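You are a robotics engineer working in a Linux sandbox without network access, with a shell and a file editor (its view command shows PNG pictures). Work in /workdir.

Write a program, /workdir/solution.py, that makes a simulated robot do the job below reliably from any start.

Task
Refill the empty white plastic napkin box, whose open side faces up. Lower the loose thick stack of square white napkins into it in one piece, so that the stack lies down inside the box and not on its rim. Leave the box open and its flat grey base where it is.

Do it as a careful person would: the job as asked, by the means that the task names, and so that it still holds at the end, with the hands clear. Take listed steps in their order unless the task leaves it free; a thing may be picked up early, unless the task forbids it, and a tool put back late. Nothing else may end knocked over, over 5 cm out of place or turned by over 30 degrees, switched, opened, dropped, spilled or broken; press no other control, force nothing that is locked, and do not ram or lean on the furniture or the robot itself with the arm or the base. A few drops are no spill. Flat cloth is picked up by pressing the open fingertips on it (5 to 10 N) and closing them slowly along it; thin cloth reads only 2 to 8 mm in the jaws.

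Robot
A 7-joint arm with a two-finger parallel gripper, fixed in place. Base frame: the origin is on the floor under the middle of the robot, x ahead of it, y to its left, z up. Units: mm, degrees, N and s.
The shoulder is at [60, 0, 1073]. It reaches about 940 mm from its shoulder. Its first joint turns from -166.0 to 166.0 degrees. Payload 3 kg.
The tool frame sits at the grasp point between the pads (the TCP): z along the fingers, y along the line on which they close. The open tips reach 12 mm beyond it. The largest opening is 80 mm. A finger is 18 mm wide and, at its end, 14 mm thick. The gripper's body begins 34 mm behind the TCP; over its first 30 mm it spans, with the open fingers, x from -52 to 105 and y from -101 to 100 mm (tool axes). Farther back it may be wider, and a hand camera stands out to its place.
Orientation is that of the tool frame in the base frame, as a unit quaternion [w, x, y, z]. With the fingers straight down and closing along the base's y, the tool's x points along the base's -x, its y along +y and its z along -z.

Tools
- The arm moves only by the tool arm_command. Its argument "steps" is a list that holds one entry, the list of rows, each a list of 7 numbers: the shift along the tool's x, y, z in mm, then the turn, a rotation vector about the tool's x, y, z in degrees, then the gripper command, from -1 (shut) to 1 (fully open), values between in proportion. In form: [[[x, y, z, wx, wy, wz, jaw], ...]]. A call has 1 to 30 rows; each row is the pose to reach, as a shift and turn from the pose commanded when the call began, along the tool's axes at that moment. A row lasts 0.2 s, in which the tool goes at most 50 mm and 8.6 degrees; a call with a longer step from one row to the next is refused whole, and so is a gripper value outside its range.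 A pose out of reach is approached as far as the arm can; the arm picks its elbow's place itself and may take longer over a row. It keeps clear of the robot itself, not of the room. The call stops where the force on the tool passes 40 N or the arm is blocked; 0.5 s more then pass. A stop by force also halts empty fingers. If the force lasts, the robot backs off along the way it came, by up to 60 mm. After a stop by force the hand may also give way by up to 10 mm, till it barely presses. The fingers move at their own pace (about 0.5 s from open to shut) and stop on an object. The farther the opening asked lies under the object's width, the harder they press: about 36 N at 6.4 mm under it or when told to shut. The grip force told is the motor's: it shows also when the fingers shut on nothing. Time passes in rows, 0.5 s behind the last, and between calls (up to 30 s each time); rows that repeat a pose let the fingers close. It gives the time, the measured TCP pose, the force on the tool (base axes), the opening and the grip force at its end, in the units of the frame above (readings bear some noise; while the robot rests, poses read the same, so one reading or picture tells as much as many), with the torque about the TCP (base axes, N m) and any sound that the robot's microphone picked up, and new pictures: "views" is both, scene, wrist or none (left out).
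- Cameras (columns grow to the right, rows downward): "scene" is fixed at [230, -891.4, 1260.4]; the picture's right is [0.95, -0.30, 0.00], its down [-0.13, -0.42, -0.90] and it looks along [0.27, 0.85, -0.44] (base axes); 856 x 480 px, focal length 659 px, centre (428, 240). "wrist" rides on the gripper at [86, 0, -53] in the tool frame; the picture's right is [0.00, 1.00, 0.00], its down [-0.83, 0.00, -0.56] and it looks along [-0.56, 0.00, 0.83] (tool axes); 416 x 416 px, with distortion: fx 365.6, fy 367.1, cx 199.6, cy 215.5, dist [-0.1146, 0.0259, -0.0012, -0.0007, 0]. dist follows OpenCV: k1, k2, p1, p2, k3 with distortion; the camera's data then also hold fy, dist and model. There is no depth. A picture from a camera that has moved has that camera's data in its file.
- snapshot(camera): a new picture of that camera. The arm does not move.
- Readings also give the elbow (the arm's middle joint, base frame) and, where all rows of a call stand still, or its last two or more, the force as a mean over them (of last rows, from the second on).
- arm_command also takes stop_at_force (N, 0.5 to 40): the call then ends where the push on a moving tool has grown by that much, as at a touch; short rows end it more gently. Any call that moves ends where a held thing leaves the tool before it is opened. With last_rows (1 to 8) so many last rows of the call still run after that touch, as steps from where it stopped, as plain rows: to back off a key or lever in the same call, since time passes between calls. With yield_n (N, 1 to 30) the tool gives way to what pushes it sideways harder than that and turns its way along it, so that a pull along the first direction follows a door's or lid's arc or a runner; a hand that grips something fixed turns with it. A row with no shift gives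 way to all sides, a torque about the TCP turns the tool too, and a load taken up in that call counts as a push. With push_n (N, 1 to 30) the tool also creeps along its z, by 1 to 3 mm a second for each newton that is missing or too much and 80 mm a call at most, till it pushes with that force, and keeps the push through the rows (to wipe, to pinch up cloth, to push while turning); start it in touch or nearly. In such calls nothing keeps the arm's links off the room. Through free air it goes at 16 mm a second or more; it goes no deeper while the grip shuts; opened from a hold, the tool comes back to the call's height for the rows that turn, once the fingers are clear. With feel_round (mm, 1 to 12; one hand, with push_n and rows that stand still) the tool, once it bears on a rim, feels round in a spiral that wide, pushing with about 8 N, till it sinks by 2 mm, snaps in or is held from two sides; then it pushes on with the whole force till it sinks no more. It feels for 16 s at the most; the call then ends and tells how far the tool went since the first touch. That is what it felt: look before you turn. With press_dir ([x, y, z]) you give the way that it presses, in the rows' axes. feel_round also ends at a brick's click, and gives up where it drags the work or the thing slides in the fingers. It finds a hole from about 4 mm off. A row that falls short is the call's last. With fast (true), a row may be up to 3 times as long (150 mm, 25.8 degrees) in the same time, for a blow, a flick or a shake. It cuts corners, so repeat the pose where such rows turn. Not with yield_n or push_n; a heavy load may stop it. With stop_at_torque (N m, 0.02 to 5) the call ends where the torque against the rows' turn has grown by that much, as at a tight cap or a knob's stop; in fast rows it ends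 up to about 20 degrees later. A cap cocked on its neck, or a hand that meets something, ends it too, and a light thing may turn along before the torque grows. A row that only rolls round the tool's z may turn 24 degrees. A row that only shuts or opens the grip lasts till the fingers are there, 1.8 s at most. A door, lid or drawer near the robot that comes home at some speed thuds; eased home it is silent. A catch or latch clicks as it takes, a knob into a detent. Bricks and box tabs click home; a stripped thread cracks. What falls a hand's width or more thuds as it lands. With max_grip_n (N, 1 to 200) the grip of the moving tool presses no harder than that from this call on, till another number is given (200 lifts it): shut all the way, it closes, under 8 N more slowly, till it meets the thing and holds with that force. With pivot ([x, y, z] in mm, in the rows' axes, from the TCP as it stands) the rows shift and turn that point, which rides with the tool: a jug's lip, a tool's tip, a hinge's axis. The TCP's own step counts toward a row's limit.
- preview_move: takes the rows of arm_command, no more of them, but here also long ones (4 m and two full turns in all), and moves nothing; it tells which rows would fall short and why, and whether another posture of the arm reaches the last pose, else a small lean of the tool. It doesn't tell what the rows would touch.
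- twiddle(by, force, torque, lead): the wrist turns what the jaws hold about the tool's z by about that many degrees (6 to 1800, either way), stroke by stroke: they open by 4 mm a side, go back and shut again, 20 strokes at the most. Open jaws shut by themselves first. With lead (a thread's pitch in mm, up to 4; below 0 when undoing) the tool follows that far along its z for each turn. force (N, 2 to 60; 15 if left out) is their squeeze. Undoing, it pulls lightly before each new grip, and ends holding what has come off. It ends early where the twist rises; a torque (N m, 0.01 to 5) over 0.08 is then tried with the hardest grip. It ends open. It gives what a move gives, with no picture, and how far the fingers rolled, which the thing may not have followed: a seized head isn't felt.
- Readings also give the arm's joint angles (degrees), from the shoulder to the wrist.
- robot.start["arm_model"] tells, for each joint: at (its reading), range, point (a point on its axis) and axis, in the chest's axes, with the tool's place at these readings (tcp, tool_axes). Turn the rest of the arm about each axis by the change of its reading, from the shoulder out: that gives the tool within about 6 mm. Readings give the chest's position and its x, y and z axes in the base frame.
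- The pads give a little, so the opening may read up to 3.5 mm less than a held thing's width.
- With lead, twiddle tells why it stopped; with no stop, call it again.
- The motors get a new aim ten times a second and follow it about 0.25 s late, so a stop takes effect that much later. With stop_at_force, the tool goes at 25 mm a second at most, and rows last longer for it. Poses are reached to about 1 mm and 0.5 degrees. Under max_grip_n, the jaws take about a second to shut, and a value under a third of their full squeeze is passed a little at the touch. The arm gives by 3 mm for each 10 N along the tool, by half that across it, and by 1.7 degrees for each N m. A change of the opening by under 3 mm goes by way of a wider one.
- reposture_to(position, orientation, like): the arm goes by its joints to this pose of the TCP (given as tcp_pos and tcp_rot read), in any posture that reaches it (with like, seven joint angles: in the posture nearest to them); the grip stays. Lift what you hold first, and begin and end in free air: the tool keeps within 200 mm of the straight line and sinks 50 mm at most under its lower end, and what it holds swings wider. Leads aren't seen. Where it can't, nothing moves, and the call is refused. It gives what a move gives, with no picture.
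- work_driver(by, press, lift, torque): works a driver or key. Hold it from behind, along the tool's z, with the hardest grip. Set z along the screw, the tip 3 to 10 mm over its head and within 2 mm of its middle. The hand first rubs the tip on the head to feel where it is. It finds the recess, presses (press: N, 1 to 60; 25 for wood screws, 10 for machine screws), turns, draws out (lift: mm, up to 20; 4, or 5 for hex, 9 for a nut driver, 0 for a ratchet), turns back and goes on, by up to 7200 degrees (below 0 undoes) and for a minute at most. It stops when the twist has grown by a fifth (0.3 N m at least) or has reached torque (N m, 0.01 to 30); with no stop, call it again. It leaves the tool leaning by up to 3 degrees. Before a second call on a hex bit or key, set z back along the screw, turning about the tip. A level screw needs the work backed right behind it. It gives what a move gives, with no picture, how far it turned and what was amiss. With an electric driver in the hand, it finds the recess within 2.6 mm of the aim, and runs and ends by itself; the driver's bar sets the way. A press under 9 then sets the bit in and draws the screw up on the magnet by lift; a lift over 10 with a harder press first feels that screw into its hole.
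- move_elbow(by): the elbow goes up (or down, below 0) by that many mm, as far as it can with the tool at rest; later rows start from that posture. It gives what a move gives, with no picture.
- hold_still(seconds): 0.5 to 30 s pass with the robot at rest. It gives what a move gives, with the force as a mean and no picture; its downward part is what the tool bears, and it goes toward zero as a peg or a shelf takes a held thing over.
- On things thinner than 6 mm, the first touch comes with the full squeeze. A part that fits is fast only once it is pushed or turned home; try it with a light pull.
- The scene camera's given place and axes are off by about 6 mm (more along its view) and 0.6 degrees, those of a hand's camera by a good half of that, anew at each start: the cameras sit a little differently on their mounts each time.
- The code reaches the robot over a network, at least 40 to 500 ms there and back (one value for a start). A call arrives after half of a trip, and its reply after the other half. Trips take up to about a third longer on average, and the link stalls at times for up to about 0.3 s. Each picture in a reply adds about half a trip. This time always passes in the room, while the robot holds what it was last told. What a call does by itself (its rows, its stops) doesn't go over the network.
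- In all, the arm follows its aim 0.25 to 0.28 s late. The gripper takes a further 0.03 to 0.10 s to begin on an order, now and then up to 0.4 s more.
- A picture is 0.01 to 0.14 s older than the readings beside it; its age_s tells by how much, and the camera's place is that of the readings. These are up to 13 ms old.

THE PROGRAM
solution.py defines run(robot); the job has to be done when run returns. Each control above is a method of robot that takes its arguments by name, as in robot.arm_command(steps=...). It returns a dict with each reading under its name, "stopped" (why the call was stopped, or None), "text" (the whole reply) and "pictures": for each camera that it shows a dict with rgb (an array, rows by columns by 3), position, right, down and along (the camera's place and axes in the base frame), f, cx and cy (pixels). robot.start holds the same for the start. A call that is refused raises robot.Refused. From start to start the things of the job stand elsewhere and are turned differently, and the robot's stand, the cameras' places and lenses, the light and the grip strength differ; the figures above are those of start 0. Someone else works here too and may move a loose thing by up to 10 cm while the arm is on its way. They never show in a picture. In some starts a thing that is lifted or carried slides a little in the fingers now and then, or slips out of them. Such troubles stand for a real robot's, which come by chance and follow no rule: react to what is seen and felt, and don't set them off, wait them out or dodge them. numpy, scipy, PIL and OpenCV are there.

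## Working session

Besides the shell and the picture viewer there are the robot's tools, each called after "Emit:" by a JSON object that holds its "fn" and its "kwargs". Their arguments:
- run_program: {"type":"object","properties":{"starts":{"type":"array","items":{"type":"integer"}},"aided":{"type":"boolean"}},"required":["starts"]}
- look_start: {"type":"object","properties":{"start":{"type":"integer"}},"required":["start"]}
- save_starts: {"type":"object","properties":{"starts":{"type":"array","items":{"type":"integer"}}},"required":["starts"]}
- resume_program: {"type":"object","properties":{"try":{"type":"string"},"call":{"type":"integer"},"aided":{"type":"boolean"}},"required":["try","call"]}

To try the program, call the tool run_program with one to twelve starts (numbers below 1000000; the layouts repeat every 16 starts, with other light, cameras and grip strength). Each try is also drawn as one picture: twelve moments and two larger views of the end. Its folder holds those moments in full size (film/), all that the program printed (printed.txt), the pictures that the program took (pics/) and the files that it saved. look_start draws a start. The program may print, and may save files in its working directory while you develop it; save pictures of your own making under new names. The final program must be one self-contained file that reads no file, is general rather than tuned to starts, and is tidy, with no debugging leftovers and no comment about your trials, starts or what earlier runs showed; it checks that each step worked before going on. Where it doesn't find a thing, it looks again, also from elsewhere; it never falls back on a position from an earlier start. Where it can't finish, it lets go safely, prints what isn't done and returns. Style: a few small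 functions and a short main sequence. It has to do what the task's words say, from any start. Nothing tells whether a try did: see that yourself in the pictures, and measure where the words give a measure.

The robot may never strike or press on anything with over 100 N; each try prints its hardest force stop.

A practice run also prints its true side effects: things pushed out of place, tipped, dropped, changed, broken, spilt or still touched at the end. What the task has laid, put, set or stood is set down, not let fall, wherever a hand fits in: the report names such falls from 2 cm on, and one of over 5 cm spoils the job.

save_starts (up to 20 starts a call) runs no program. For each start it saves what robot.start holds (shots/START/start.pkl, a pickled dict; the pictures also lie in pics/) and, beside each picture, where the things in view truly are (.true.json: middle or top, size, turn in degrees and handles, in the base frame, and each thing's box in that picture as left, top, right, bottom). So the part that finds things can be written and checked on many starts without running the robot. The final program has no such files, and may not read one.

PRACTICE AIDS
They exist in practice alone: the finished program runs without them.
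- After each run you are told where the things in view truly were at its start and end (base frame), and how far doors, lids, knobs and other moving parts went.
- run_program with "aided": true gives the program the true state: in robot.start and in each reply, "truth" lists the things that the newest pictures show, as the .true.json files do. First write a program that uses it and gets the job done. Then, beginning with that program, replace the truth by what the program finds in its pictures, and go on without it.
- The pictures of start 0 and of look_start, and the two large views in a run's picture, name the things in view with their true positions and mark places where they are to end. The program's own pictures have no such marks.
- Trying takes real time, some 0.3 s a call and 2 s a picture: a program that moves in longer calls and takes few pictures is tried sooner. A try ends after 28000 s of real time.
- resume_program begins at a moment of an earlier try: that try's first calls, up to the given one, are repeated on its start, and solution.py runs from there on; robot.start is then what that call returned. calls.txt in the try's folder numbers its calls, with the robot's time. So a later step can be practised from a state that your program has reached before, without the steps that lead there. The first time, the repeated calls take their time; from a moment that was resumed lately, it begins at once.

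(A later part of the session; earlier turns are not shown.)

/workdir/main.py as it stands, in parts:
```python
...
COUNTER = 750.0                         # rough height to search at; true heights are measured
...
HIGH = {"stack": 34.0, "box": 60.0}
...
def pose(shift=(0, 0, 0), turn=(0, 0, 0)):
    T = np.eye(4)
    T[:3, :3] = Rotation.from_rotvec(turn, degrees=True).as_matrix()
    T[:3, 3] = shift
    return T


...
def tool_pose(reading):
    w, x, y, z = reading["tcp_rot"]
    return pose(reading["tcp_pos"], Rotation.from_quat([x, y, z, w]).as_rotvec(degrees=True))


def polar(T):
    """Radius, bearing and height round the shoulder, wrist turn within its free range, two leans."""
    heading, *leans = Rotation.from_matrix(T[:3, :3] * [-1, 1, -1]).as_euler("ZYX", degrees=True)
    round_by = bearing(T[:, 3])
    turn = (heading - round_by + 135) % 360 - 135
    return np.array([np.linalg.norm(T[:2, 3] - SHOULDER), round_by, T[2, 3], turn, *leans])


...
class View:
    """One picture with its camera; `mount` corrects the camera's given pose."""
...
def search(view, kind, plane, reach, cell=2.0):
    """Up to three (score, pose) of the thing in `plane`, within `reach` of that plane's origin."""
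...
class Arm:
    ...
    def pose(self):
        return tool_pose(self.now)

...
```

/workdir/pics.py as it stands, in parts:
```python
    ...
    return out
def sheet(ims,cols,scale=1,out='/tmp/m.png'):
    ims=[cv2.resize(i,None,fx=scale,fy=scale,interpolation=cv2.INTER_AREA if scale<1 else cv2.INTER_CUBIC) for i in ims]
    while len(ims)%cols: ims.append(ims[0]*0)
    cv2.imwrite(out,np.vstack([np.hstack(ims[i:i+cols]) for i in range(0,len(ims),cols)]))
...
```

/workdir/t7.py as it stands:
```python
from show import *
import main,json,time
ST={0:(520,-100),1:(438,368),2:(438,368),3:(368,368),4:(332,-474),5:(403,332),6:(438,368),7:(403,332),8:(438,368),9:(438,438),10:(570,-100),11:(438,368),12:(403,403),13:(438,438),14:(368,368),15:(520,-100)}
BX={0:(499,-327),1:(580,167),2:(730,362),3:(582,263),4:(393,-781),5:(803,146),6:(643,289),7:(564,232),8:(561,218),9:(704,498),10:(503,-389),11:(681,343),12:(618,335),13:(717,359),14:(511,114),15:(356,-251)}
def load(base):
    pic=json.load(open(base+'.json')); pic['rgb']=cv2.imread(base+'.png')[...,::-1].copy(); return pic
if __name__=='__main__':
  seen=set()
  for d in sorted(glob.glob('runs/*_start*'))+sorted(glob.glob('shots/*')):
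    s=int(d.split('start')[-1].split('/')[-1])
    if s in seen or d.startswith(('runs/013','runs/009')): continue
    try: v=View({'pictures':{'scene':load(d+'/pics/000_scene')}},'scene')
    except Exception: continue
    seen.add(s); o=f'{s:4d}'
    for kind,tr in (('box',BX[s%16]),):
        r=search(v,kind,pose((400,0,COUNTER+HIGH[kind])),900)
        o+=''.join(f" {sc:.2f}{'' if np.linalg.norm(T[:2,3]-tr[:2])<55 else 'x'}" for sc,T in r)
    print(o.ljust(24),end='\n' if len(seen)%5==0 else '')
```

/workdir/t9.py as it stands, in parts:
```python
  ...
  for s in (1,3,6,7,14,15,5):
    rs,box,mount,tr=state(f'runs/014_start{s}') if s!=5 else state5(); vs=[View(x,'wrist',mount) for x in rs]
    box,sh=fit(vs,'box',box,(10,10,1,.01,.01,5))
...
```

View /workdir/runs/019_start15/film.png

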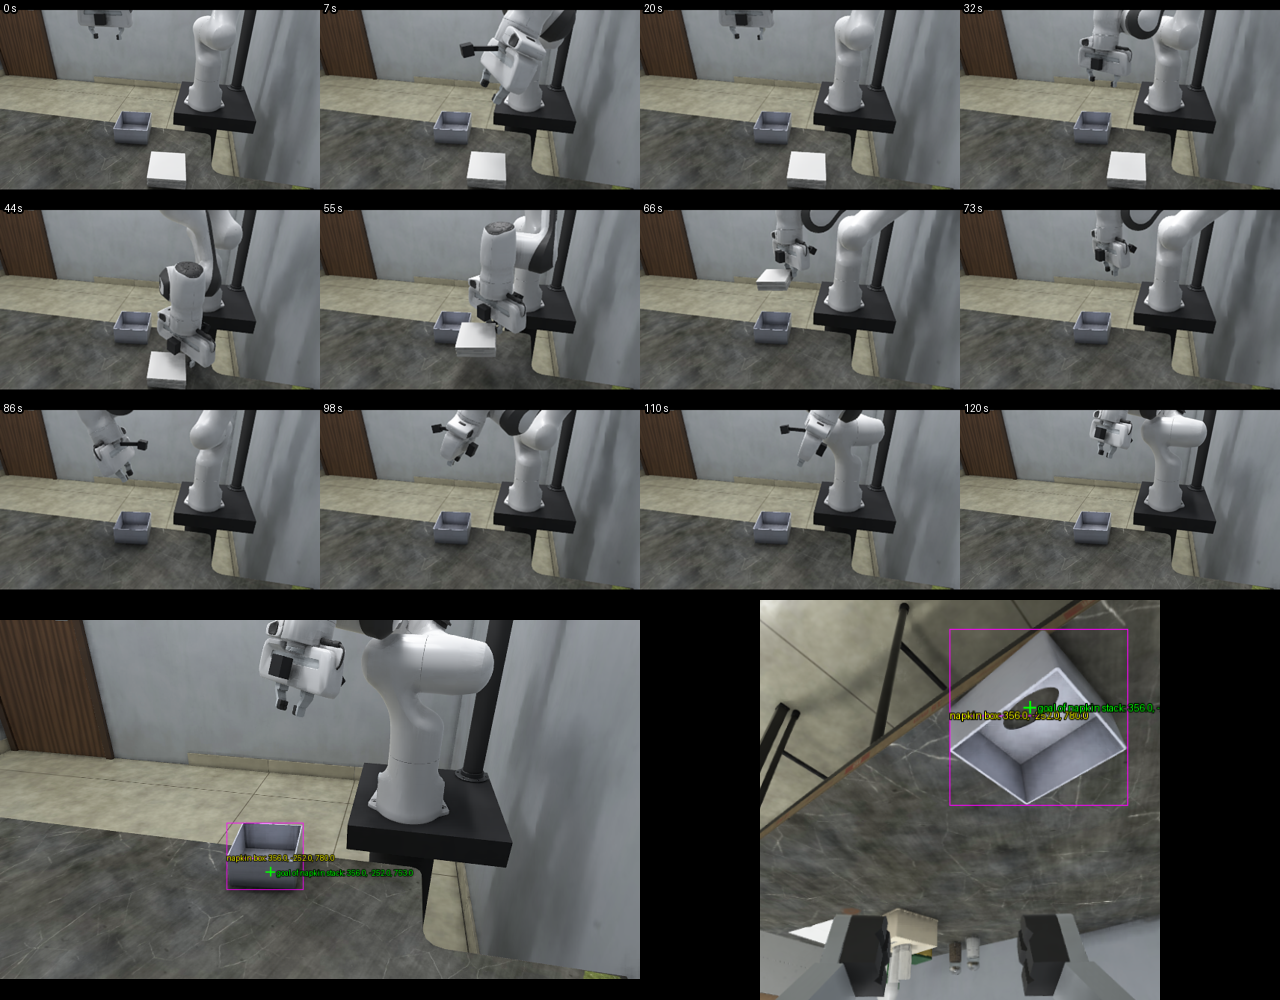

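```bash
cd /workdir && cat > t12.py <<'E'
from show import *
def calls(d):
    n=-1
    for e in pickle.load(open(d+'/log.pkl','rb')):
        if e[0]=='call':
            n+=1
            if e[1] in('arm_command','start'): yield n,e
if __name__=='__main__':
  for d,lo,hi in (('runs/019_start15',0,84),('runs/019_start9',40,53)):
    for n,e in calls(d):
        r=e[3]
        if lo<=n<=hi: print(n,f"t{r['t']:.1f}",polar(tool_pose(r)),'elbow',np.array(r['elbow']),np.array(r['joint angles']).round(),str(r['stopped'])[:30], len(e[2].get('steps',[[]])[0]))
  for n,e in calls('runs/019_start9'):
    if n in(50,52): print(np.array(e[2]['steps'][0])); print(e[3]['text'][:900])
  for n,e in calls('runs/019_start15'):
    if n in(47,77,79): print(e[3]['text'][:900])
E
python3 t12.py 2>&1 | cut -c1-250
```

```text
0 t0.0 [ 413.4  -69.6 1070.    69.6    0.     0. ] elbow [  39.9   45.7 1395.7] [-68. -23.  -1. 143.  -1.  60. -69.] None 0
1 t1.0 [ 413.4  -69.6 1070.    69.6    0.     0. ] elbow [  39.9   45.7 1395.7] [-68. -23.  -1. 143.  -1.  60. -69.] None 2
3 t7.0 [ 457.8  -12.6 1016.3  129.6   24.9   -0.2] elbow [  56.8   43.6 1396.5] [ -33.  -18.   25.  150.  -23.   33. -108.] None 16
6 t9.0 [459.8 -10.1 916.3 127.7  25.   -0. ] elbow [ 131.9   -2.6 1393. ] [-41.  -2.  32. 150. -50.  25. -82.] None 4
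9 t13.4 [410.8 -15.7 911.1  23.6  -9.8  -0.2] elbow [ 102.5   22.5 1398.4] [-44. -10.  31. 159.  23.  22. -42.] None 16
12 t16.7 [481.6 -13.4 955.8 -48.7  25.1  -0.2] elbow [ 169.2  -64.5 1374. ] [-53.   9.  35. 125.  13.  66.  37.] None 11
14 t20.3 [ 409.6  -69.6 1069.    69.6   -0.5    0.1] elbow [  49.1   54.5 1391.9] [-73. -24.   3. 144.   2.  60. -71.] None 12
16 t25.5 [ 379.9  -43.1 1039.7  129.7   25.3    0.2] elbow [   1.   106.  1374.4] [ -52.  -36.   15.  162.  -19.   40. -111.] None 13
19 t27.5 [372.9 -37.7 939.9 127.5  24.9   0.2] elbow [  60.1   63.4 1394.2] [-58. -23.  25. 167. -30.  23. -96.] None 4
22 t31.8 [328.8 -44.3 940.5  24.1 -10.1   0.1] elbow [  28.2   93.9 1384.9] [-57. -31.  17. 172.  25.  30. -43.] None 16
25 t35.2 [395.8 -41.8 981.8 -48.4  25.2  -0.2] elbow [ 102.9  -11.9 1396.1] [-79.  -9.  30. 140.  22.  70.  28.] None 11
27 t37.3 [395.8 -41.8 981.8 -48.3  25.1  -0.1] elbow [ 102.9  -11.9 1396.1] [-79.  -9.  30. 140.  22.  70.  28.] None 2
28 t39.8 [418.6  -8.5 886.6 -30.   -0.4  -0.5] elbow [ 135.5    3.2 1391.2] [-62.  -3.  55. 153.   3.  28.  28.] None 9
30 t41.6 [418.6  -8.6 810.1 -30.2   0.3  -0.5] elbow [ 193.7  -94.2 1357.1] [-54.  17.  39. 150. -34.  20.  54.] None 3
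32 t44.2 [415.3  -8.5 779.  -30.1  -0.   -0.1] elbow [ 217.  -108.5 1339.4] [-47.  22.  30. 149. -43.  16.  62.] None 8
33 t45.3 [416.9  -8.6 778.2 -30.   -0.   -0.8] elbow [ 218.7 -107.6 1338.3] [-46.  22.  29. 148. -44.  17.  62.] None 2
34 t48.0 [416.8  -8.6 778.3 -30.   -0.2  -0.8] elbow [ 218.7 -107.6 1338.3] [-46.  22.  29. 148. -44.  17.  62.] None 2
35 t49.6 [417.   -8.6 778.7 -30.   -0.2  -0.8] elbow [ 216.8 -105.7 1338.1] [-46.  22.  29. 148. -44.  17.  62.] None 2
36 t51.3 [417.4  -8.6 807.6 -30.1  -0.2  -0.8] elbow [ 190.3  -93.1 1355. ] [-54.  17.  39. 150. -36.  20.  56.] None 5
38 t53.6 [416.8  -8.7 869.8 -30.   -0.   -0.8] elbow [ 146.6  -23.8 1389.6] [-66.   2.  56. 153.  -6.  26.  34.] None 6
40 t55.1 [400.5 -13.6 870.4 -25.9  -0.   -0.7] elbow [ 138.1  -10.7 1394.9] [-67.  -2.  54. 156.   2.  25.  24.] None 3
42 t57.8 [342.8 -31.3 870.8 -11.3  -0.1  -0.1] elbow [ 107.    25.5 1391.8] [-69. -12.  43. 166.  20.  24.  -3.] None 8
44 t60.2 [282.6 -48.7 868.4   2.5   0.4  -0.2] elbow [ 134.5  116.9 1372.1] [-92. -29.  59. 174.  50.  33. -35.] None 7
47 t62.8 [282.2 -48.7 952.    2.3  -0.1   0. ] elbow [ 105.9  214.4 1318.3] [-86. -51.  46. 171.  42.  57. -32.] stopped in row 6: the arm was  9
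48 t63.9 [282.6 -48.8 957.7   2.3   0.2   0.3] elbow [ 103.7  217.1 1312.5] [-86. -52.  45. 171.  41.  58. -32.] stopped in row 2: the arm was  5
49 t66.3 [281.6 -48.6 957.    2.    0.4   0.4] elbow [ 105.4  213.8 1315.8] [-86. -51.  45. 171.  41.  58. -32.] stopped in row 2: the arm was  19
50 t67.3 [282.  -48.5 956.6   1.9   0.4   0.4] elbow [ 102.9  212.8 1316. ] [-86. -51.  45. 171.  41.  58. -32.] stopped in row 2: the arm was  20
53 t69.1 [282.  -48.5 956.6   1.9   0.4   0.4] elbow [ 103.1  211.4 1316. ] [-86. -51.  45. 171.  41.  58. -32.] None 2
54 t72.0 [281.  -48.9 962.3   2.1   0.7   0.8] elbow [  97.9  211.1 1315.8] [-86. -52.  44. 171.  40.  60. -32.] stopped in row 3: the arm was  9
55 t73.0 [280.6 -48.8 962.4   2.7   0.8   0.7] elbow [ 102.2  212.8 1316.7] [-86. -51.  44. 170.  39.  60. -32.] stopped in row 2: the arm was  18
58 t78.0 [375.2 -37.8 941.8 127.5  25.    0.3] elbow [  88.6  115.7 1377.6] [ -75.  -29.   48.  168.   -3.   20. -115.] None 19
61 t82.3 [326.3 -44.7 938.1  24.2 -10.1   0.2] elbow [  77.7  141.5 1367.2] [-77. -36.  40. 171.  46.  37. -57.] None 16
64 t85.7 [395.9 -41.9 982.1 -48.5  25.1  -0. ] elbow [ 151.3   25.3 1385.3] [-113.  -17.   62.  139.   31.   74.   21.] None 11
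68 t91.6 [ 449.1  -19.5 1006.    83.4   25.3   -0. ] elbow [ 115.3   85.9 1381.7] [-77. -19.  64. 140.  -9.  55. -73.] None 20
69 t93.9 [ 466.6  -11.7 1014.6  129.5   25.4    0.3] elbow [  69.6   85.1 1386.7] [ -54.  -22.   47.  150.  -10.   31. -117.] None 8
71 t97.8 [ 346.8  -47.6 1013.8  129.5   24.4   -0.3] elbow [  19.9  158.5 1352.8] [ -64.  -43.   26.  169.   -4.   36. -120.] None 9
73 t102.3 [ 413.1  -69.5 1071.3   69.3    0.3   -0.1] elbow [  89.6   61.7 1391.7] [-91. -25.  20. 143.   9.  61. -77.] None 12
75 t109.4 [ 273.3  -36.9 1013.8  129.7   25.    -0. ] elbow [-201.4 -152.4 1202.3] [ 20. -78. -42. 174. -66.  88. -75.] None 14
77 t115.3 [ 286.2  -56.9 1017.    16.8  -18.8   -0. ] elbow [-266.5  -17.6 1101.2] [ -9. -93. -57. 174. -66.  80.  26.] None 20
79 t116.7 [ 286.2  -56.9 1017.    16.9  -18.5   -0.1] elbow [-266.5  -17.6 1101.2] [ -9. -93. -57. 174. -66.  80.  26.] None 4
81 t118.2 [ 286.5  -56.7 1017.    16.7  -18.5   -0.1] elbow [-264.3  -20.7 1100.8] [ -9. -93. -57. 174. -66.  79.  26.] None 8
83 t119.5 [ 286.   -56.4 1017.    16.9  -18.6   -0.2] elbow [-265.4  -25.  1097.7] [ -8. -94. -57. 174. -66.  80.  26.] None 11
40 t56.0 [537.7  44.4 869.5  51.9   0.4   0.3] elbow [ 172.6  129.6 1350.2] [ 53.  17.  -8. 130.   4.  34. -55.] None 6
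42 t58.0 [633.1  42.2 869.   14.8   0.2  -0.1] elbow [ 206.6  183.2 1307.2] [ 56.  31. -15. 108.  11.  43. -22.] None 6
44 t60.6 [763.   39.  870.3 -37.6  -0.    0.1] elbow [ 266.4  221.  1192.6] [ 53.  55. -22.  67.  20.  62.  29.] None 8
47 t63.7 [ 762.5   39.1 1019.6  -37.6   -0.     0.1] elbow [ 260.   207.9 1232.9] [ 53.  47. -24.  59.  18.  77.  30.] None 9
50 t65.9 [767.1  37.3 964.5  -6.8  -0.1   0.2] elbow [ 272.   199.  1221.4] [ 48.  49. -19.  62.  15.  71.   0.] None 5
52 t67.5 [767.5  36.5 939.4   7.4   0.3   0.1] elbow [ 277.1  201.4 1211. ] [ 48.  51. -18.  63.  15.  69. -14.] stopped in row 4: the held thi 8
53 t68.7 [768.1  36.6 941.4   7.5   0.1   0. ] elbow [ 277.1  201.4 1211. ] [ 47.  51. -18.  62.  15.  69. -14.] None 2
[[ -4.2  -4.   13.7   0.    0.   -7.3  -1. ]
 [ -8.3  -8.1  27.3   0.    0.  -14.7  -1. ]
 [-12.4 -12.1  41.    0.    0.  -22.   -1. ]
 [-16.5 -16.2  54.7   0.    0.  -29.4  -1. ]
 [-16.5 -16.2  54.7   0.    0.  -29.4  -1. ]]
t: 65.9
tcp_pos: [670.2, 464.8, 964.5]
tcp_rot: [0.0, -0.263, 0.965, 0.002]
wrist_force: [0.5, 0.0, -0.4]
wrist_torque: [0.03, 0.03, -0.01]
finger_gap: 27.2
finger_force: 18.1
joint angles: [48.4, 49.2, -18.6, 61.7, 15.0, 71.1, 0.5]
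elbow: [272.0, 199.0, 1221.4]
joints allow a turn about the tool's z of: [130.0, -220.0]
chest position: [-0.1, -0.0, 1073.0]
chest axes: [[1.0, 0.0, 0.0], [0.0, 1.0, 0.0], [0.0, 0.0, 1.0]]
[[ -1.4  -5.6  13.6   0.    0.   -7.4  -1. ]
 [ -2.8 -11.1  27.2   0.    0.1 -14.8  -1. ]
 [ -4.1 -16.7  40.8   0.1   0.1 -22.2  -1. ]
 [ -5.3 -22.3  54.4   0.1   0.1 -29.6  -1. ]
 [ -6.6 -27.9  68.    0.1   0.1 -36.9  -1. ]
 [ -7.8 -33.6  81.6   0.2   0.1 -44.3  -1. ]
 [ -8.9 -39.2  95.2   0.2   0.2 -51.7  -1. ]
 [ -8.9 -39.2  95.2   0.2   0.2 -51.7  -1. ]]
t: 67.5
tcp_pos: [676.8, 456.8, 939.4]
tcp_rot: [-0.003, -0.374, 0.928, 0.0]
wrist_force: [0.4, -0.5, -1.7]
wrist_torque: [0.03, 0.03, 0.05]
finger_gap: 0.0
finger_force: 0.2
joint angles: [47.5, 50.8, -18.1, 62.6, 15.0, 69.0, -13.7]
elbow: [277.1, 201.4, 1211.0]
joints allow a turn about the tool's z of: [140.0, -210.0]
chest position: [0.1, -0.0, 1073.0]
chest axes: [[1.0, -0.0001, -0.0002], [0.0001, 1.0, 0.0], [0.0002, 0.0, 1.0]]
stopped in row 4: the held thing left the tool; the commanded pose is now the measured one
t: 62.8
tcp_pos: [246.4, -211.9, 952.0]
tcp_rot: [0.001, 0.394, 0.919, 0.0]
wrist_force: [-0.9, 1.0, -0.1]
wrist_torque: [0.01, -0.01, 0.01]
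finger_gap: 25.8
finger_force: 19.0
joint angles: [-86.0, -50.8, 46.3, 171.4, 42.0, 56.9, -32.4]
elbow: [105.9, 214.4, 1318.3]
joints allow a turn about the tool's z of: [170.0, -200.0]
the upper arm leant on something, up to 19 N
chest position: [0.3, -0.3, 1073.1]
chest axes: [[1.0, 0.0, -0.0001], [0.0, 1.0, 0.0003], [0.0001, -0.0003, 1.0]]
stops so far: 1
stopped in row 6: the arm was blocked (upper arm on something outside); the commanded pose is now the measured one
t: 115.3
tcp_pos: [216.4, -239.7, 1017.0]
tcp_rot: [0.153, 0.338, 0.927, -0.056]
wrist_force: [-0.8, -0.2, 0.2]
wrist_torque: [-0.01, -0.05, -0.01]
finger_gap: 40.0
finger_force: 0.1
joint angles: [-9.0, -92.9, -57.0, 173.8, -65.6, 79.5, 26.3]
elbow: [-266.5, -17.6, 1101.2]
out of reach, approached as far as the arm can: row 19 (row 19: the arm would meet the robot's body; short by 4.0 mm and 6.0 degrees)
joints allow a turn about the tool's z of: [90.0, 0.0]
chest position: [-0.0, 0.1, 1072.9]
chest axes: [[1.0, 0.0, 0.0], [0.0, 1.0, 0.0], [0.0, 0.0, 1.0]]
hardest press of base, trunk or arm so far: 54 N
stops so far: 6
t: 116.7
tcp_pos: [216.3, -239.8, 1017.0]
tcp_rot: [0.151, 0.338, 0.927, -0.056]
wrist_force: [0.9, -0.2, 0.5]
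wrist_torque: [0.0, 0.0, 0.01]
finger_gap: 40.0
finger_force: 0.0
joint angles: [-9.0, -92.9, -56.9, 173.8, -65.6, 79.5, 26.1]
elbow: [-266.5, -17.6, 1101.2]
out of reach, approached as far as the arm can: row 1 (row 1: the arm would meet the robot's body; short by 45.0 mm and 4.0 degrees)
joints allow a turn about the tool's z of: [90.0, 0.0]
chest position: [-0.0, 0.1, 1072.9]
chest axes: [[1.0, 0.0, 0.0], [0.0, 1.0, 0.0], [0.0, 0.0, 1.0]]
hardest press of base, trunk or arm so far: 54 N
stops so far: 6
```

```bash
cd /workdir && cat > t13.py <<'E'
from t12 import *
R={}
for d in sorted(glob.glob('runs/01[5-9]_start*')):
    s=int(d.split('start')[-1])%16
    for n,e in calls(d):
        r=e[3]; el=np.array(r['elbow']); 
        R.setdefault(s,[]).append((el[0],el[1],el[2],r['joint angles'][1],*polar(tool_pose(r))[:3],n,e[4][:30],d[5:]))
for s in sorted(R):
    v=[x for x in R[s] if x[-1]!='019_start15']
    m=min(v,key=lambda x:x[0]); st=[x for x in v if x[7]==0]
    print(s,'min elbow x',np.array(m[:7]),m[7:],' start elbow x range',min(x[0] for x in st),max(x[0] for x in st))
E
python3 t13.py
```

```text
0 min elbow x [  25.9   69.4 1392.5  -28.3  371.1  -65.9 1027.2] (14, 'go<travel<sightings<find<run', '018_start0')  start elbow x range 28.3 57.0
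1 min elbow x [  -5.1    5.5 1391.   -25.8  413.8  -20.6 1121.1] (15, 'go<travel<sightings<find<run', '018_start1')  start elbow x range 3.7 80.2
2 min elbow x [  49.4   -2.2 1398.2  -16.2  461.6   -2.  1097.5] (15, 'go<travel<sightings<find<run', '018_start2')  start elbow x range 50.4 50.4
3 min elbow x [  13.6   -2.2 1394.9  -22.5  419.1    3.1 1070.4] (15, 'go<travel<spots<<genexpr><find', '017_start35')  start elbow x range 18.1 69.5
4 min elbow x [ -40.9   -5.3 1383.8  -21.8  493.1 -102.  1122.7] (14, 'go<travel<sightings<find<find', '019_start4')  start elbow x range -32.2 55.5
5 min elbow x [  -7.    10.6 1392.1  -26.3  379.3  -14.2 1021. ] (15, 'go<travel<spots<<genexpr><find', '016_start6005')  start elbow x range -3.8 65.1
6 min elbow x [  -9.3  -22.2 1389.2  -27.3  391.4    3.6 1064.4] (15, 'go<travel<spots<<genexpr><find', '015_start102')  start elbow x range -6.5 78.0
7 min elbow x [ -36.6  -22.9 1385.8  -31.6  375.     7.3 1088.1] (15, 'go<travel<sightings<find<run', '018_start7')  start elbow x range -33.3 105.6
8 min elbow x [ -83.6  -15.  1365.5  -40.2  333.   -16.7 1066.6] (15, 'go<travel<spots<<genexpr><find', '017_start40')  start elbow x range -78.8 90.8
9 min elbow x [ -50.5  -38.5 1374.8  -35.8  353.5   19.5 1086.4] (0, '', '019_start9')  start elbow x range -50.5 71.9
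10 min elbow x [ -80.2  -17.6 1368.6  -40.3  331.4    0.4 1079. ] (0, '', '015_start106')  start elbow x range -80.2 33.9
11 min elbow x [ -57.2   -0.  1374.6  -35.3  346.6  -14.6 1043.4] (15, 'go<travel<spots<<genexpr><find', '017_start43')  start elbow x range -52.1 100.7
12 min elbow x [  32.2  -10.5 1397.9  -20.   432.5   30.7 1074.8] (0, '', '017_start44')  start elbow x range 32.2 76.9
13 min elbow x [ -16.2  -13.8 1390.5  -28.4  376.6    9.4 1042.7] (0, '', '015_start109')  start elbow x range -16.2 66.1
14 min elbow x [ -62.   -21.1 1374.4  -37.4  352.    13.8 1123.8] (0, '', '018_start14')  start elbow x range -62.0 9.9
15 min elbow x [ -21.4   60.5 1384.   -32.7  387.6  -39.2 1040.6] (16, 'go<travel<survey<g<<genexpr>', '017_start47')  start elbow x range 11.2 70.2
```

```bash
cd /workdir && cat > t14.py <<'E'
from t7 import *
from multiprocessing import Pool
def job(a):
    s,d=a
    pic=load(d+'/pics/000_scene'); v=View({'pictures':{'scene':pic}},'scene'); o=f'{s:6d} L{s%16:2d}'
    p,al=np.array(pic['position']),np.array(pic['along']); aim=p+al*(750-p[2])/al[2]; o+=f' aim {aim[:2].round()}'
    for kind,tr in (('stack',ST[s%16]),('box',BX[s%16])):
        r=search(v,kind,pose((400,0,COUNTER+HIGH[kind])),900); o+=' | '
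        o+=''.join(f" {sc:.2f}"+('*' if np.linalg.norm(T[:2,3]-tr[:2])<55 else f'({T[0,3]:.0f},{T[1,3]:.0f})') for sc,T in r)
    return o
if __name__=='__main__':
    seen={}
    for d in sorted(glob.glob('runs/*_start*'))+sorted(glob.glob('shots/*')):
        s=int(d.split('start')[-1].split('/')[-1])
        if d.startswith(('runs/013','runs/009','runs/014')) or not glob.glob(d+'/pics/000_scene.png'): continue
        seen.setdefault(s,d)
    with Pool(2) as p:
        for o in p.imap(job,sorted(seen.items(),key=lambda x:(x[0]%16,x[0]))): print(o)
    ims=[cv2.resize(cv2.imread(seen[s]+'/pics/000_scene.png'),(428,240)) for s in range(16)]
    for s,i in enumerate(ims): cv2.putText(i,str(s),(5,20),0,.7,(0,255,255),2)
    cv2.imwrite('/tmp/m.png',np.vstack([np.hstack(ims[i:i+4]) for i in range(0,16,4)]))
E
OMP_NUM_THREADS=1 python3 t14.py
```

```text
     0 L 0 aim [541.  93.] |  0.98* 0.56(814,-150) |  0.94* 0.56(636,18) 0.55(774,-446)
    16 L 0 aim [873. 148.] |  0.98* 0.62(794,-126) 0.53(560,-306) |  0.94* 0.58(582,58) 0.50(710,-410)
    32 L 0 aim [284.  80.] |  1.00* 0.64(830,-130) |  0.96* 0.55(668,-314) 0.52(638,122)
    48 L 0 aim [663. 217.] |  0.97* 0.66(796,-146) |  0.89* 0.56(738,-458) 0.54(686,-560)
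     1 L 1 aim [ 24. 610.] |  0.99* |  0.94* 0.54(444,494)
    17 L 1 aim [ 492. 1372.] |  0.92* 0.55(674,566) |  0.71*
    33 L 1 aim [ 714. 1429.] |  0.95* 0.62(624,488) 0.51(586,246) |  0.72*
  2001 L 1 aim [269. 473.] |  0.92* 0.58(680,512) |  0.93* 0.54(448,500) 0.50(680,276)
     2 L 2 aim [348. 827.] |  1.00* 0.56(676,540) |  0.85*
    18 L 2 aim [298. 913.] |  0.96* 0.56(684,510) |  0.90*
    34 L 2 aim [155. 919.] |  0.99* |  0.86*
    50 L 2 aim [ 361. 1033.] |  0.99* 0.56(664,554) |  0.90*
     3 L 3 aim [191. 750.] |  0.99* 0.50(610,528) |  0.92*
    19 L 3 aim [137. 791.] |  0.92* 0.62(602,568) |  0.81* 0.53(564,422) 0.53(498,194)
    35 L 3 aim [123. 204.] |  0.99* 0.62(632,582) |  0.92* 0.58(352,586) 0.54(446,576)
  4003 L 3 aim [-76. 200.] |  0.98* 0.59(634,554) |  0.99* 0.55(420,512) 0.55(436,592)
123459 L 3 aim [145. 166.] |  0.98* 0.63(636,582) |  0.98* 0.56(442,578) 0.53(418,646)
     4 L 4 aim [ 704. -191.] |  1.00* 0.51(516,-718) |  0.89* 0.56(496,-504)
    20 L 4 aim [1039.  -61.] |  0.97* |  0.89* 0.55(230,-754) 0.54(466,-512)
    36 L 4 aim [1034. -237.] |  1.00* |  0.90* 0.57(476,-416) 0.57(478,-482)
   100 L 4 aim [1196.    3.] |  0.97* |  0.79* 0.59(424,-540) 0.52(434,-476)
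     5 L 5 aim [297. 665.] |  0.97* 0.64(654,524) |  0.89*
    21 L 5 aim [ 699. 1034.] |  0.92* 0.62(596,466) 0.56(810,200) |  0.82* 0.51(292,438)
    37 L 5 aim [464. 564.] |  0.98* 0.60(634,548) |  0.89* 0.52(516,-32) 0.51(374,550)
   101 L 5 aim [413. 374.] |  0.99* 0.61(662,524) |  0.95* 0.54(872,290) 0.53(684,290)
  6005 L 5 aim [391. 635.] |  0.99* 0.59(636,492) |  0.93* 0.54(646,226) 0.51(392,486)
     6 L 6 aim [234. 276.] |  0.95* 0.62(696,574) |  0.99* 0.54(494,572) 0.51(474,642)
    22 L 6 aim [ 59. 589.] |  0.99* 0.58(682,556) |  0.99* 0.53(368,582)
    38 L 6 aim [264. 669.] |  0.95* 0.58(680,558) |  0.91*
   102 L 6 aim [123. 935.] |  0.99* 0.60(696,524) |  0.84* 0.53(468,494) 0.52(566,206)
 70006 L 6 aim [ -80. 1176.] |  0.99* 0.55(684,480) |  0.78*
     7 L 7 aim [187. 720.] |  0.98* 0.50(642,484) |  0.95*
    23 L 7 aim [ -33. 1329.] |  0.94* 0.62(640,482) |  0.92*
    39 L 7 aim [208. 782.] |  0.83* 0.61(640,546) |  0.80*
   103 L 7 aim [108. 224.] |  0.99* |  0.82* 0.56(306,598) 0.52(426,562)
 80007 L 7 aim [385. 850.] |  0.98* 0.58(612,500) |  0.92* 0.50(304,492)
     8 L 8 aim [172. 968.] |  0.98* 0.57(678,540) |  0.94*
    24 L 8 aim [197. 643.] |  0.99* 0.55(672,554) |  0.94*
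    40 L 8 aim [ -6. 439.] |  0.99* |  0.94* 0.50(700,296)
   104 L 8 aim [244. 599.] |  0.99* 0.54(672,548) |  0.92* 0.53(426,542)
  1000 L 8 aim [164. 486.] |  0.99* 0.60(694,546) |  0.95* 0.58(464,548) 0.53(898,308)
 90008 L 8 aim [212. 657.] |  1.00* 0.53(670,534) |  0.92*
     9 L 9 aim [  -7. 1444.] |  0.99* |  0.75*
    25 L 9 aim [ -53. 1460.] |  0.98* |  0.81* 0.52(464,564)
    41 L 9 aim [ 386. 1409.] |  0.98* |  0.81* 0.54(346,614)
   105 L 9 aim [-213.  617.] |  1.00* |  0.97* 0.53(668,320) 0.52(542,612)
    10 L10 aim [510.  49.] |  1.00* 0.60(864,-130) |  0.95* 0.53(682,42) 0.52(626,70)
    26 L10 aim [554. 141.] |  1.00* 0.59(852,-140) |  0.97* 0.57(670,-324) 0.53(670,16)
    42 L10 aim [804.  56.] |  0.99* 0.63(828,-136) |  0.89*
   106 L10 aim [261.  37.] |  0.99* 0.55(886,-130) |  0.96* 0.61(684,118) 0.60(758,-304)
  3002 L10 aim [874. 526.] |  0.99* 0.61(812,-186) |  0.94*
654330 L10 aim [845. 116.] |  1.00* 0.60(820,-134) |  0.97* 0.52(560,70) 0.51(610,-300)
    11 L11 aim [258. 700.] |  0.97* 0.51(684,540) |  0.92*
    27 L11 aim [391. 823.] |  0.99* 0.56(672,568) |  0.88*
    43 L11 aim [ 75. 614.] |  0.98* 0.56(686,498) |  0.67*
   107 L11 aim [246. 329.] |  1.00* 0.63(676,592) |  0.93* 0.54(452,610) 0.53(372,590)
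999995 L11 aim [300. 803.] |  0.88* 0.60(670,580) |  0.84* 0.53(872,250)
    12 L12 aim [ 63. 723.] |  0.99* 0.58(668,564) 0.50(594,382) |  0.90*
    28 L12 aim [253. 507.] |  0.93* 0.61(644,592) |  0.94* 0.52(358,610)
    44 L12 aim [206. 534.] |  0.96* 0.56(642,590) 0.50(642,304) |  0.91*
   108 L12 aim [ 363. 1683.] |  0.91* 0.64(616,524) |  0.81*
  5004 L12 aim [274. 753.] |  1.00* 0.54(616,612) |  0.91* 0.52(362,612) 0.50(816,302)
    13 L13 aim [369. 281.] |  1.00* 0.60(692,646) |  0.97* 0.66(404,660) 0.59(458,604)
    29 L13 aim [ 85. 934.] |  0.92* 0.54(682,610) |  0.93*
    45 L13 aim [296. 780.] |  0.99* 0.62(686,624) |  0.89* 0.51(456,608)
   109 L13 aim [ 424. 1136.] |  1.00* 0.56(662,612) |  0.94*
    14 L14 aim [181. 587.] |  0.99* 0.62(588,548) |  0.90*
    30 L14 aim [137. 253.] |  0.92* 0.58(608,590) 0.50* |  0.94* 0.51(378,606)
    46 L14 aim [171. 517.] |  0.98* 0.56(616,508) |  0.87*
   110 L14 aim [-65. 161.] |  0.97* 0.52(508,-56) |  1.00* 0.63(412,542) 0.59(430,616)
    15 L15 aim [  46. -221.] |  0.99* |  0.74*
    47 L15 aim [737. 230.] |  0.99* 0.59(790,-126) |  0.90*
   111 L15 aim [885. 195.] |  0.99* 0.65(808,-100) |  0.82*
```

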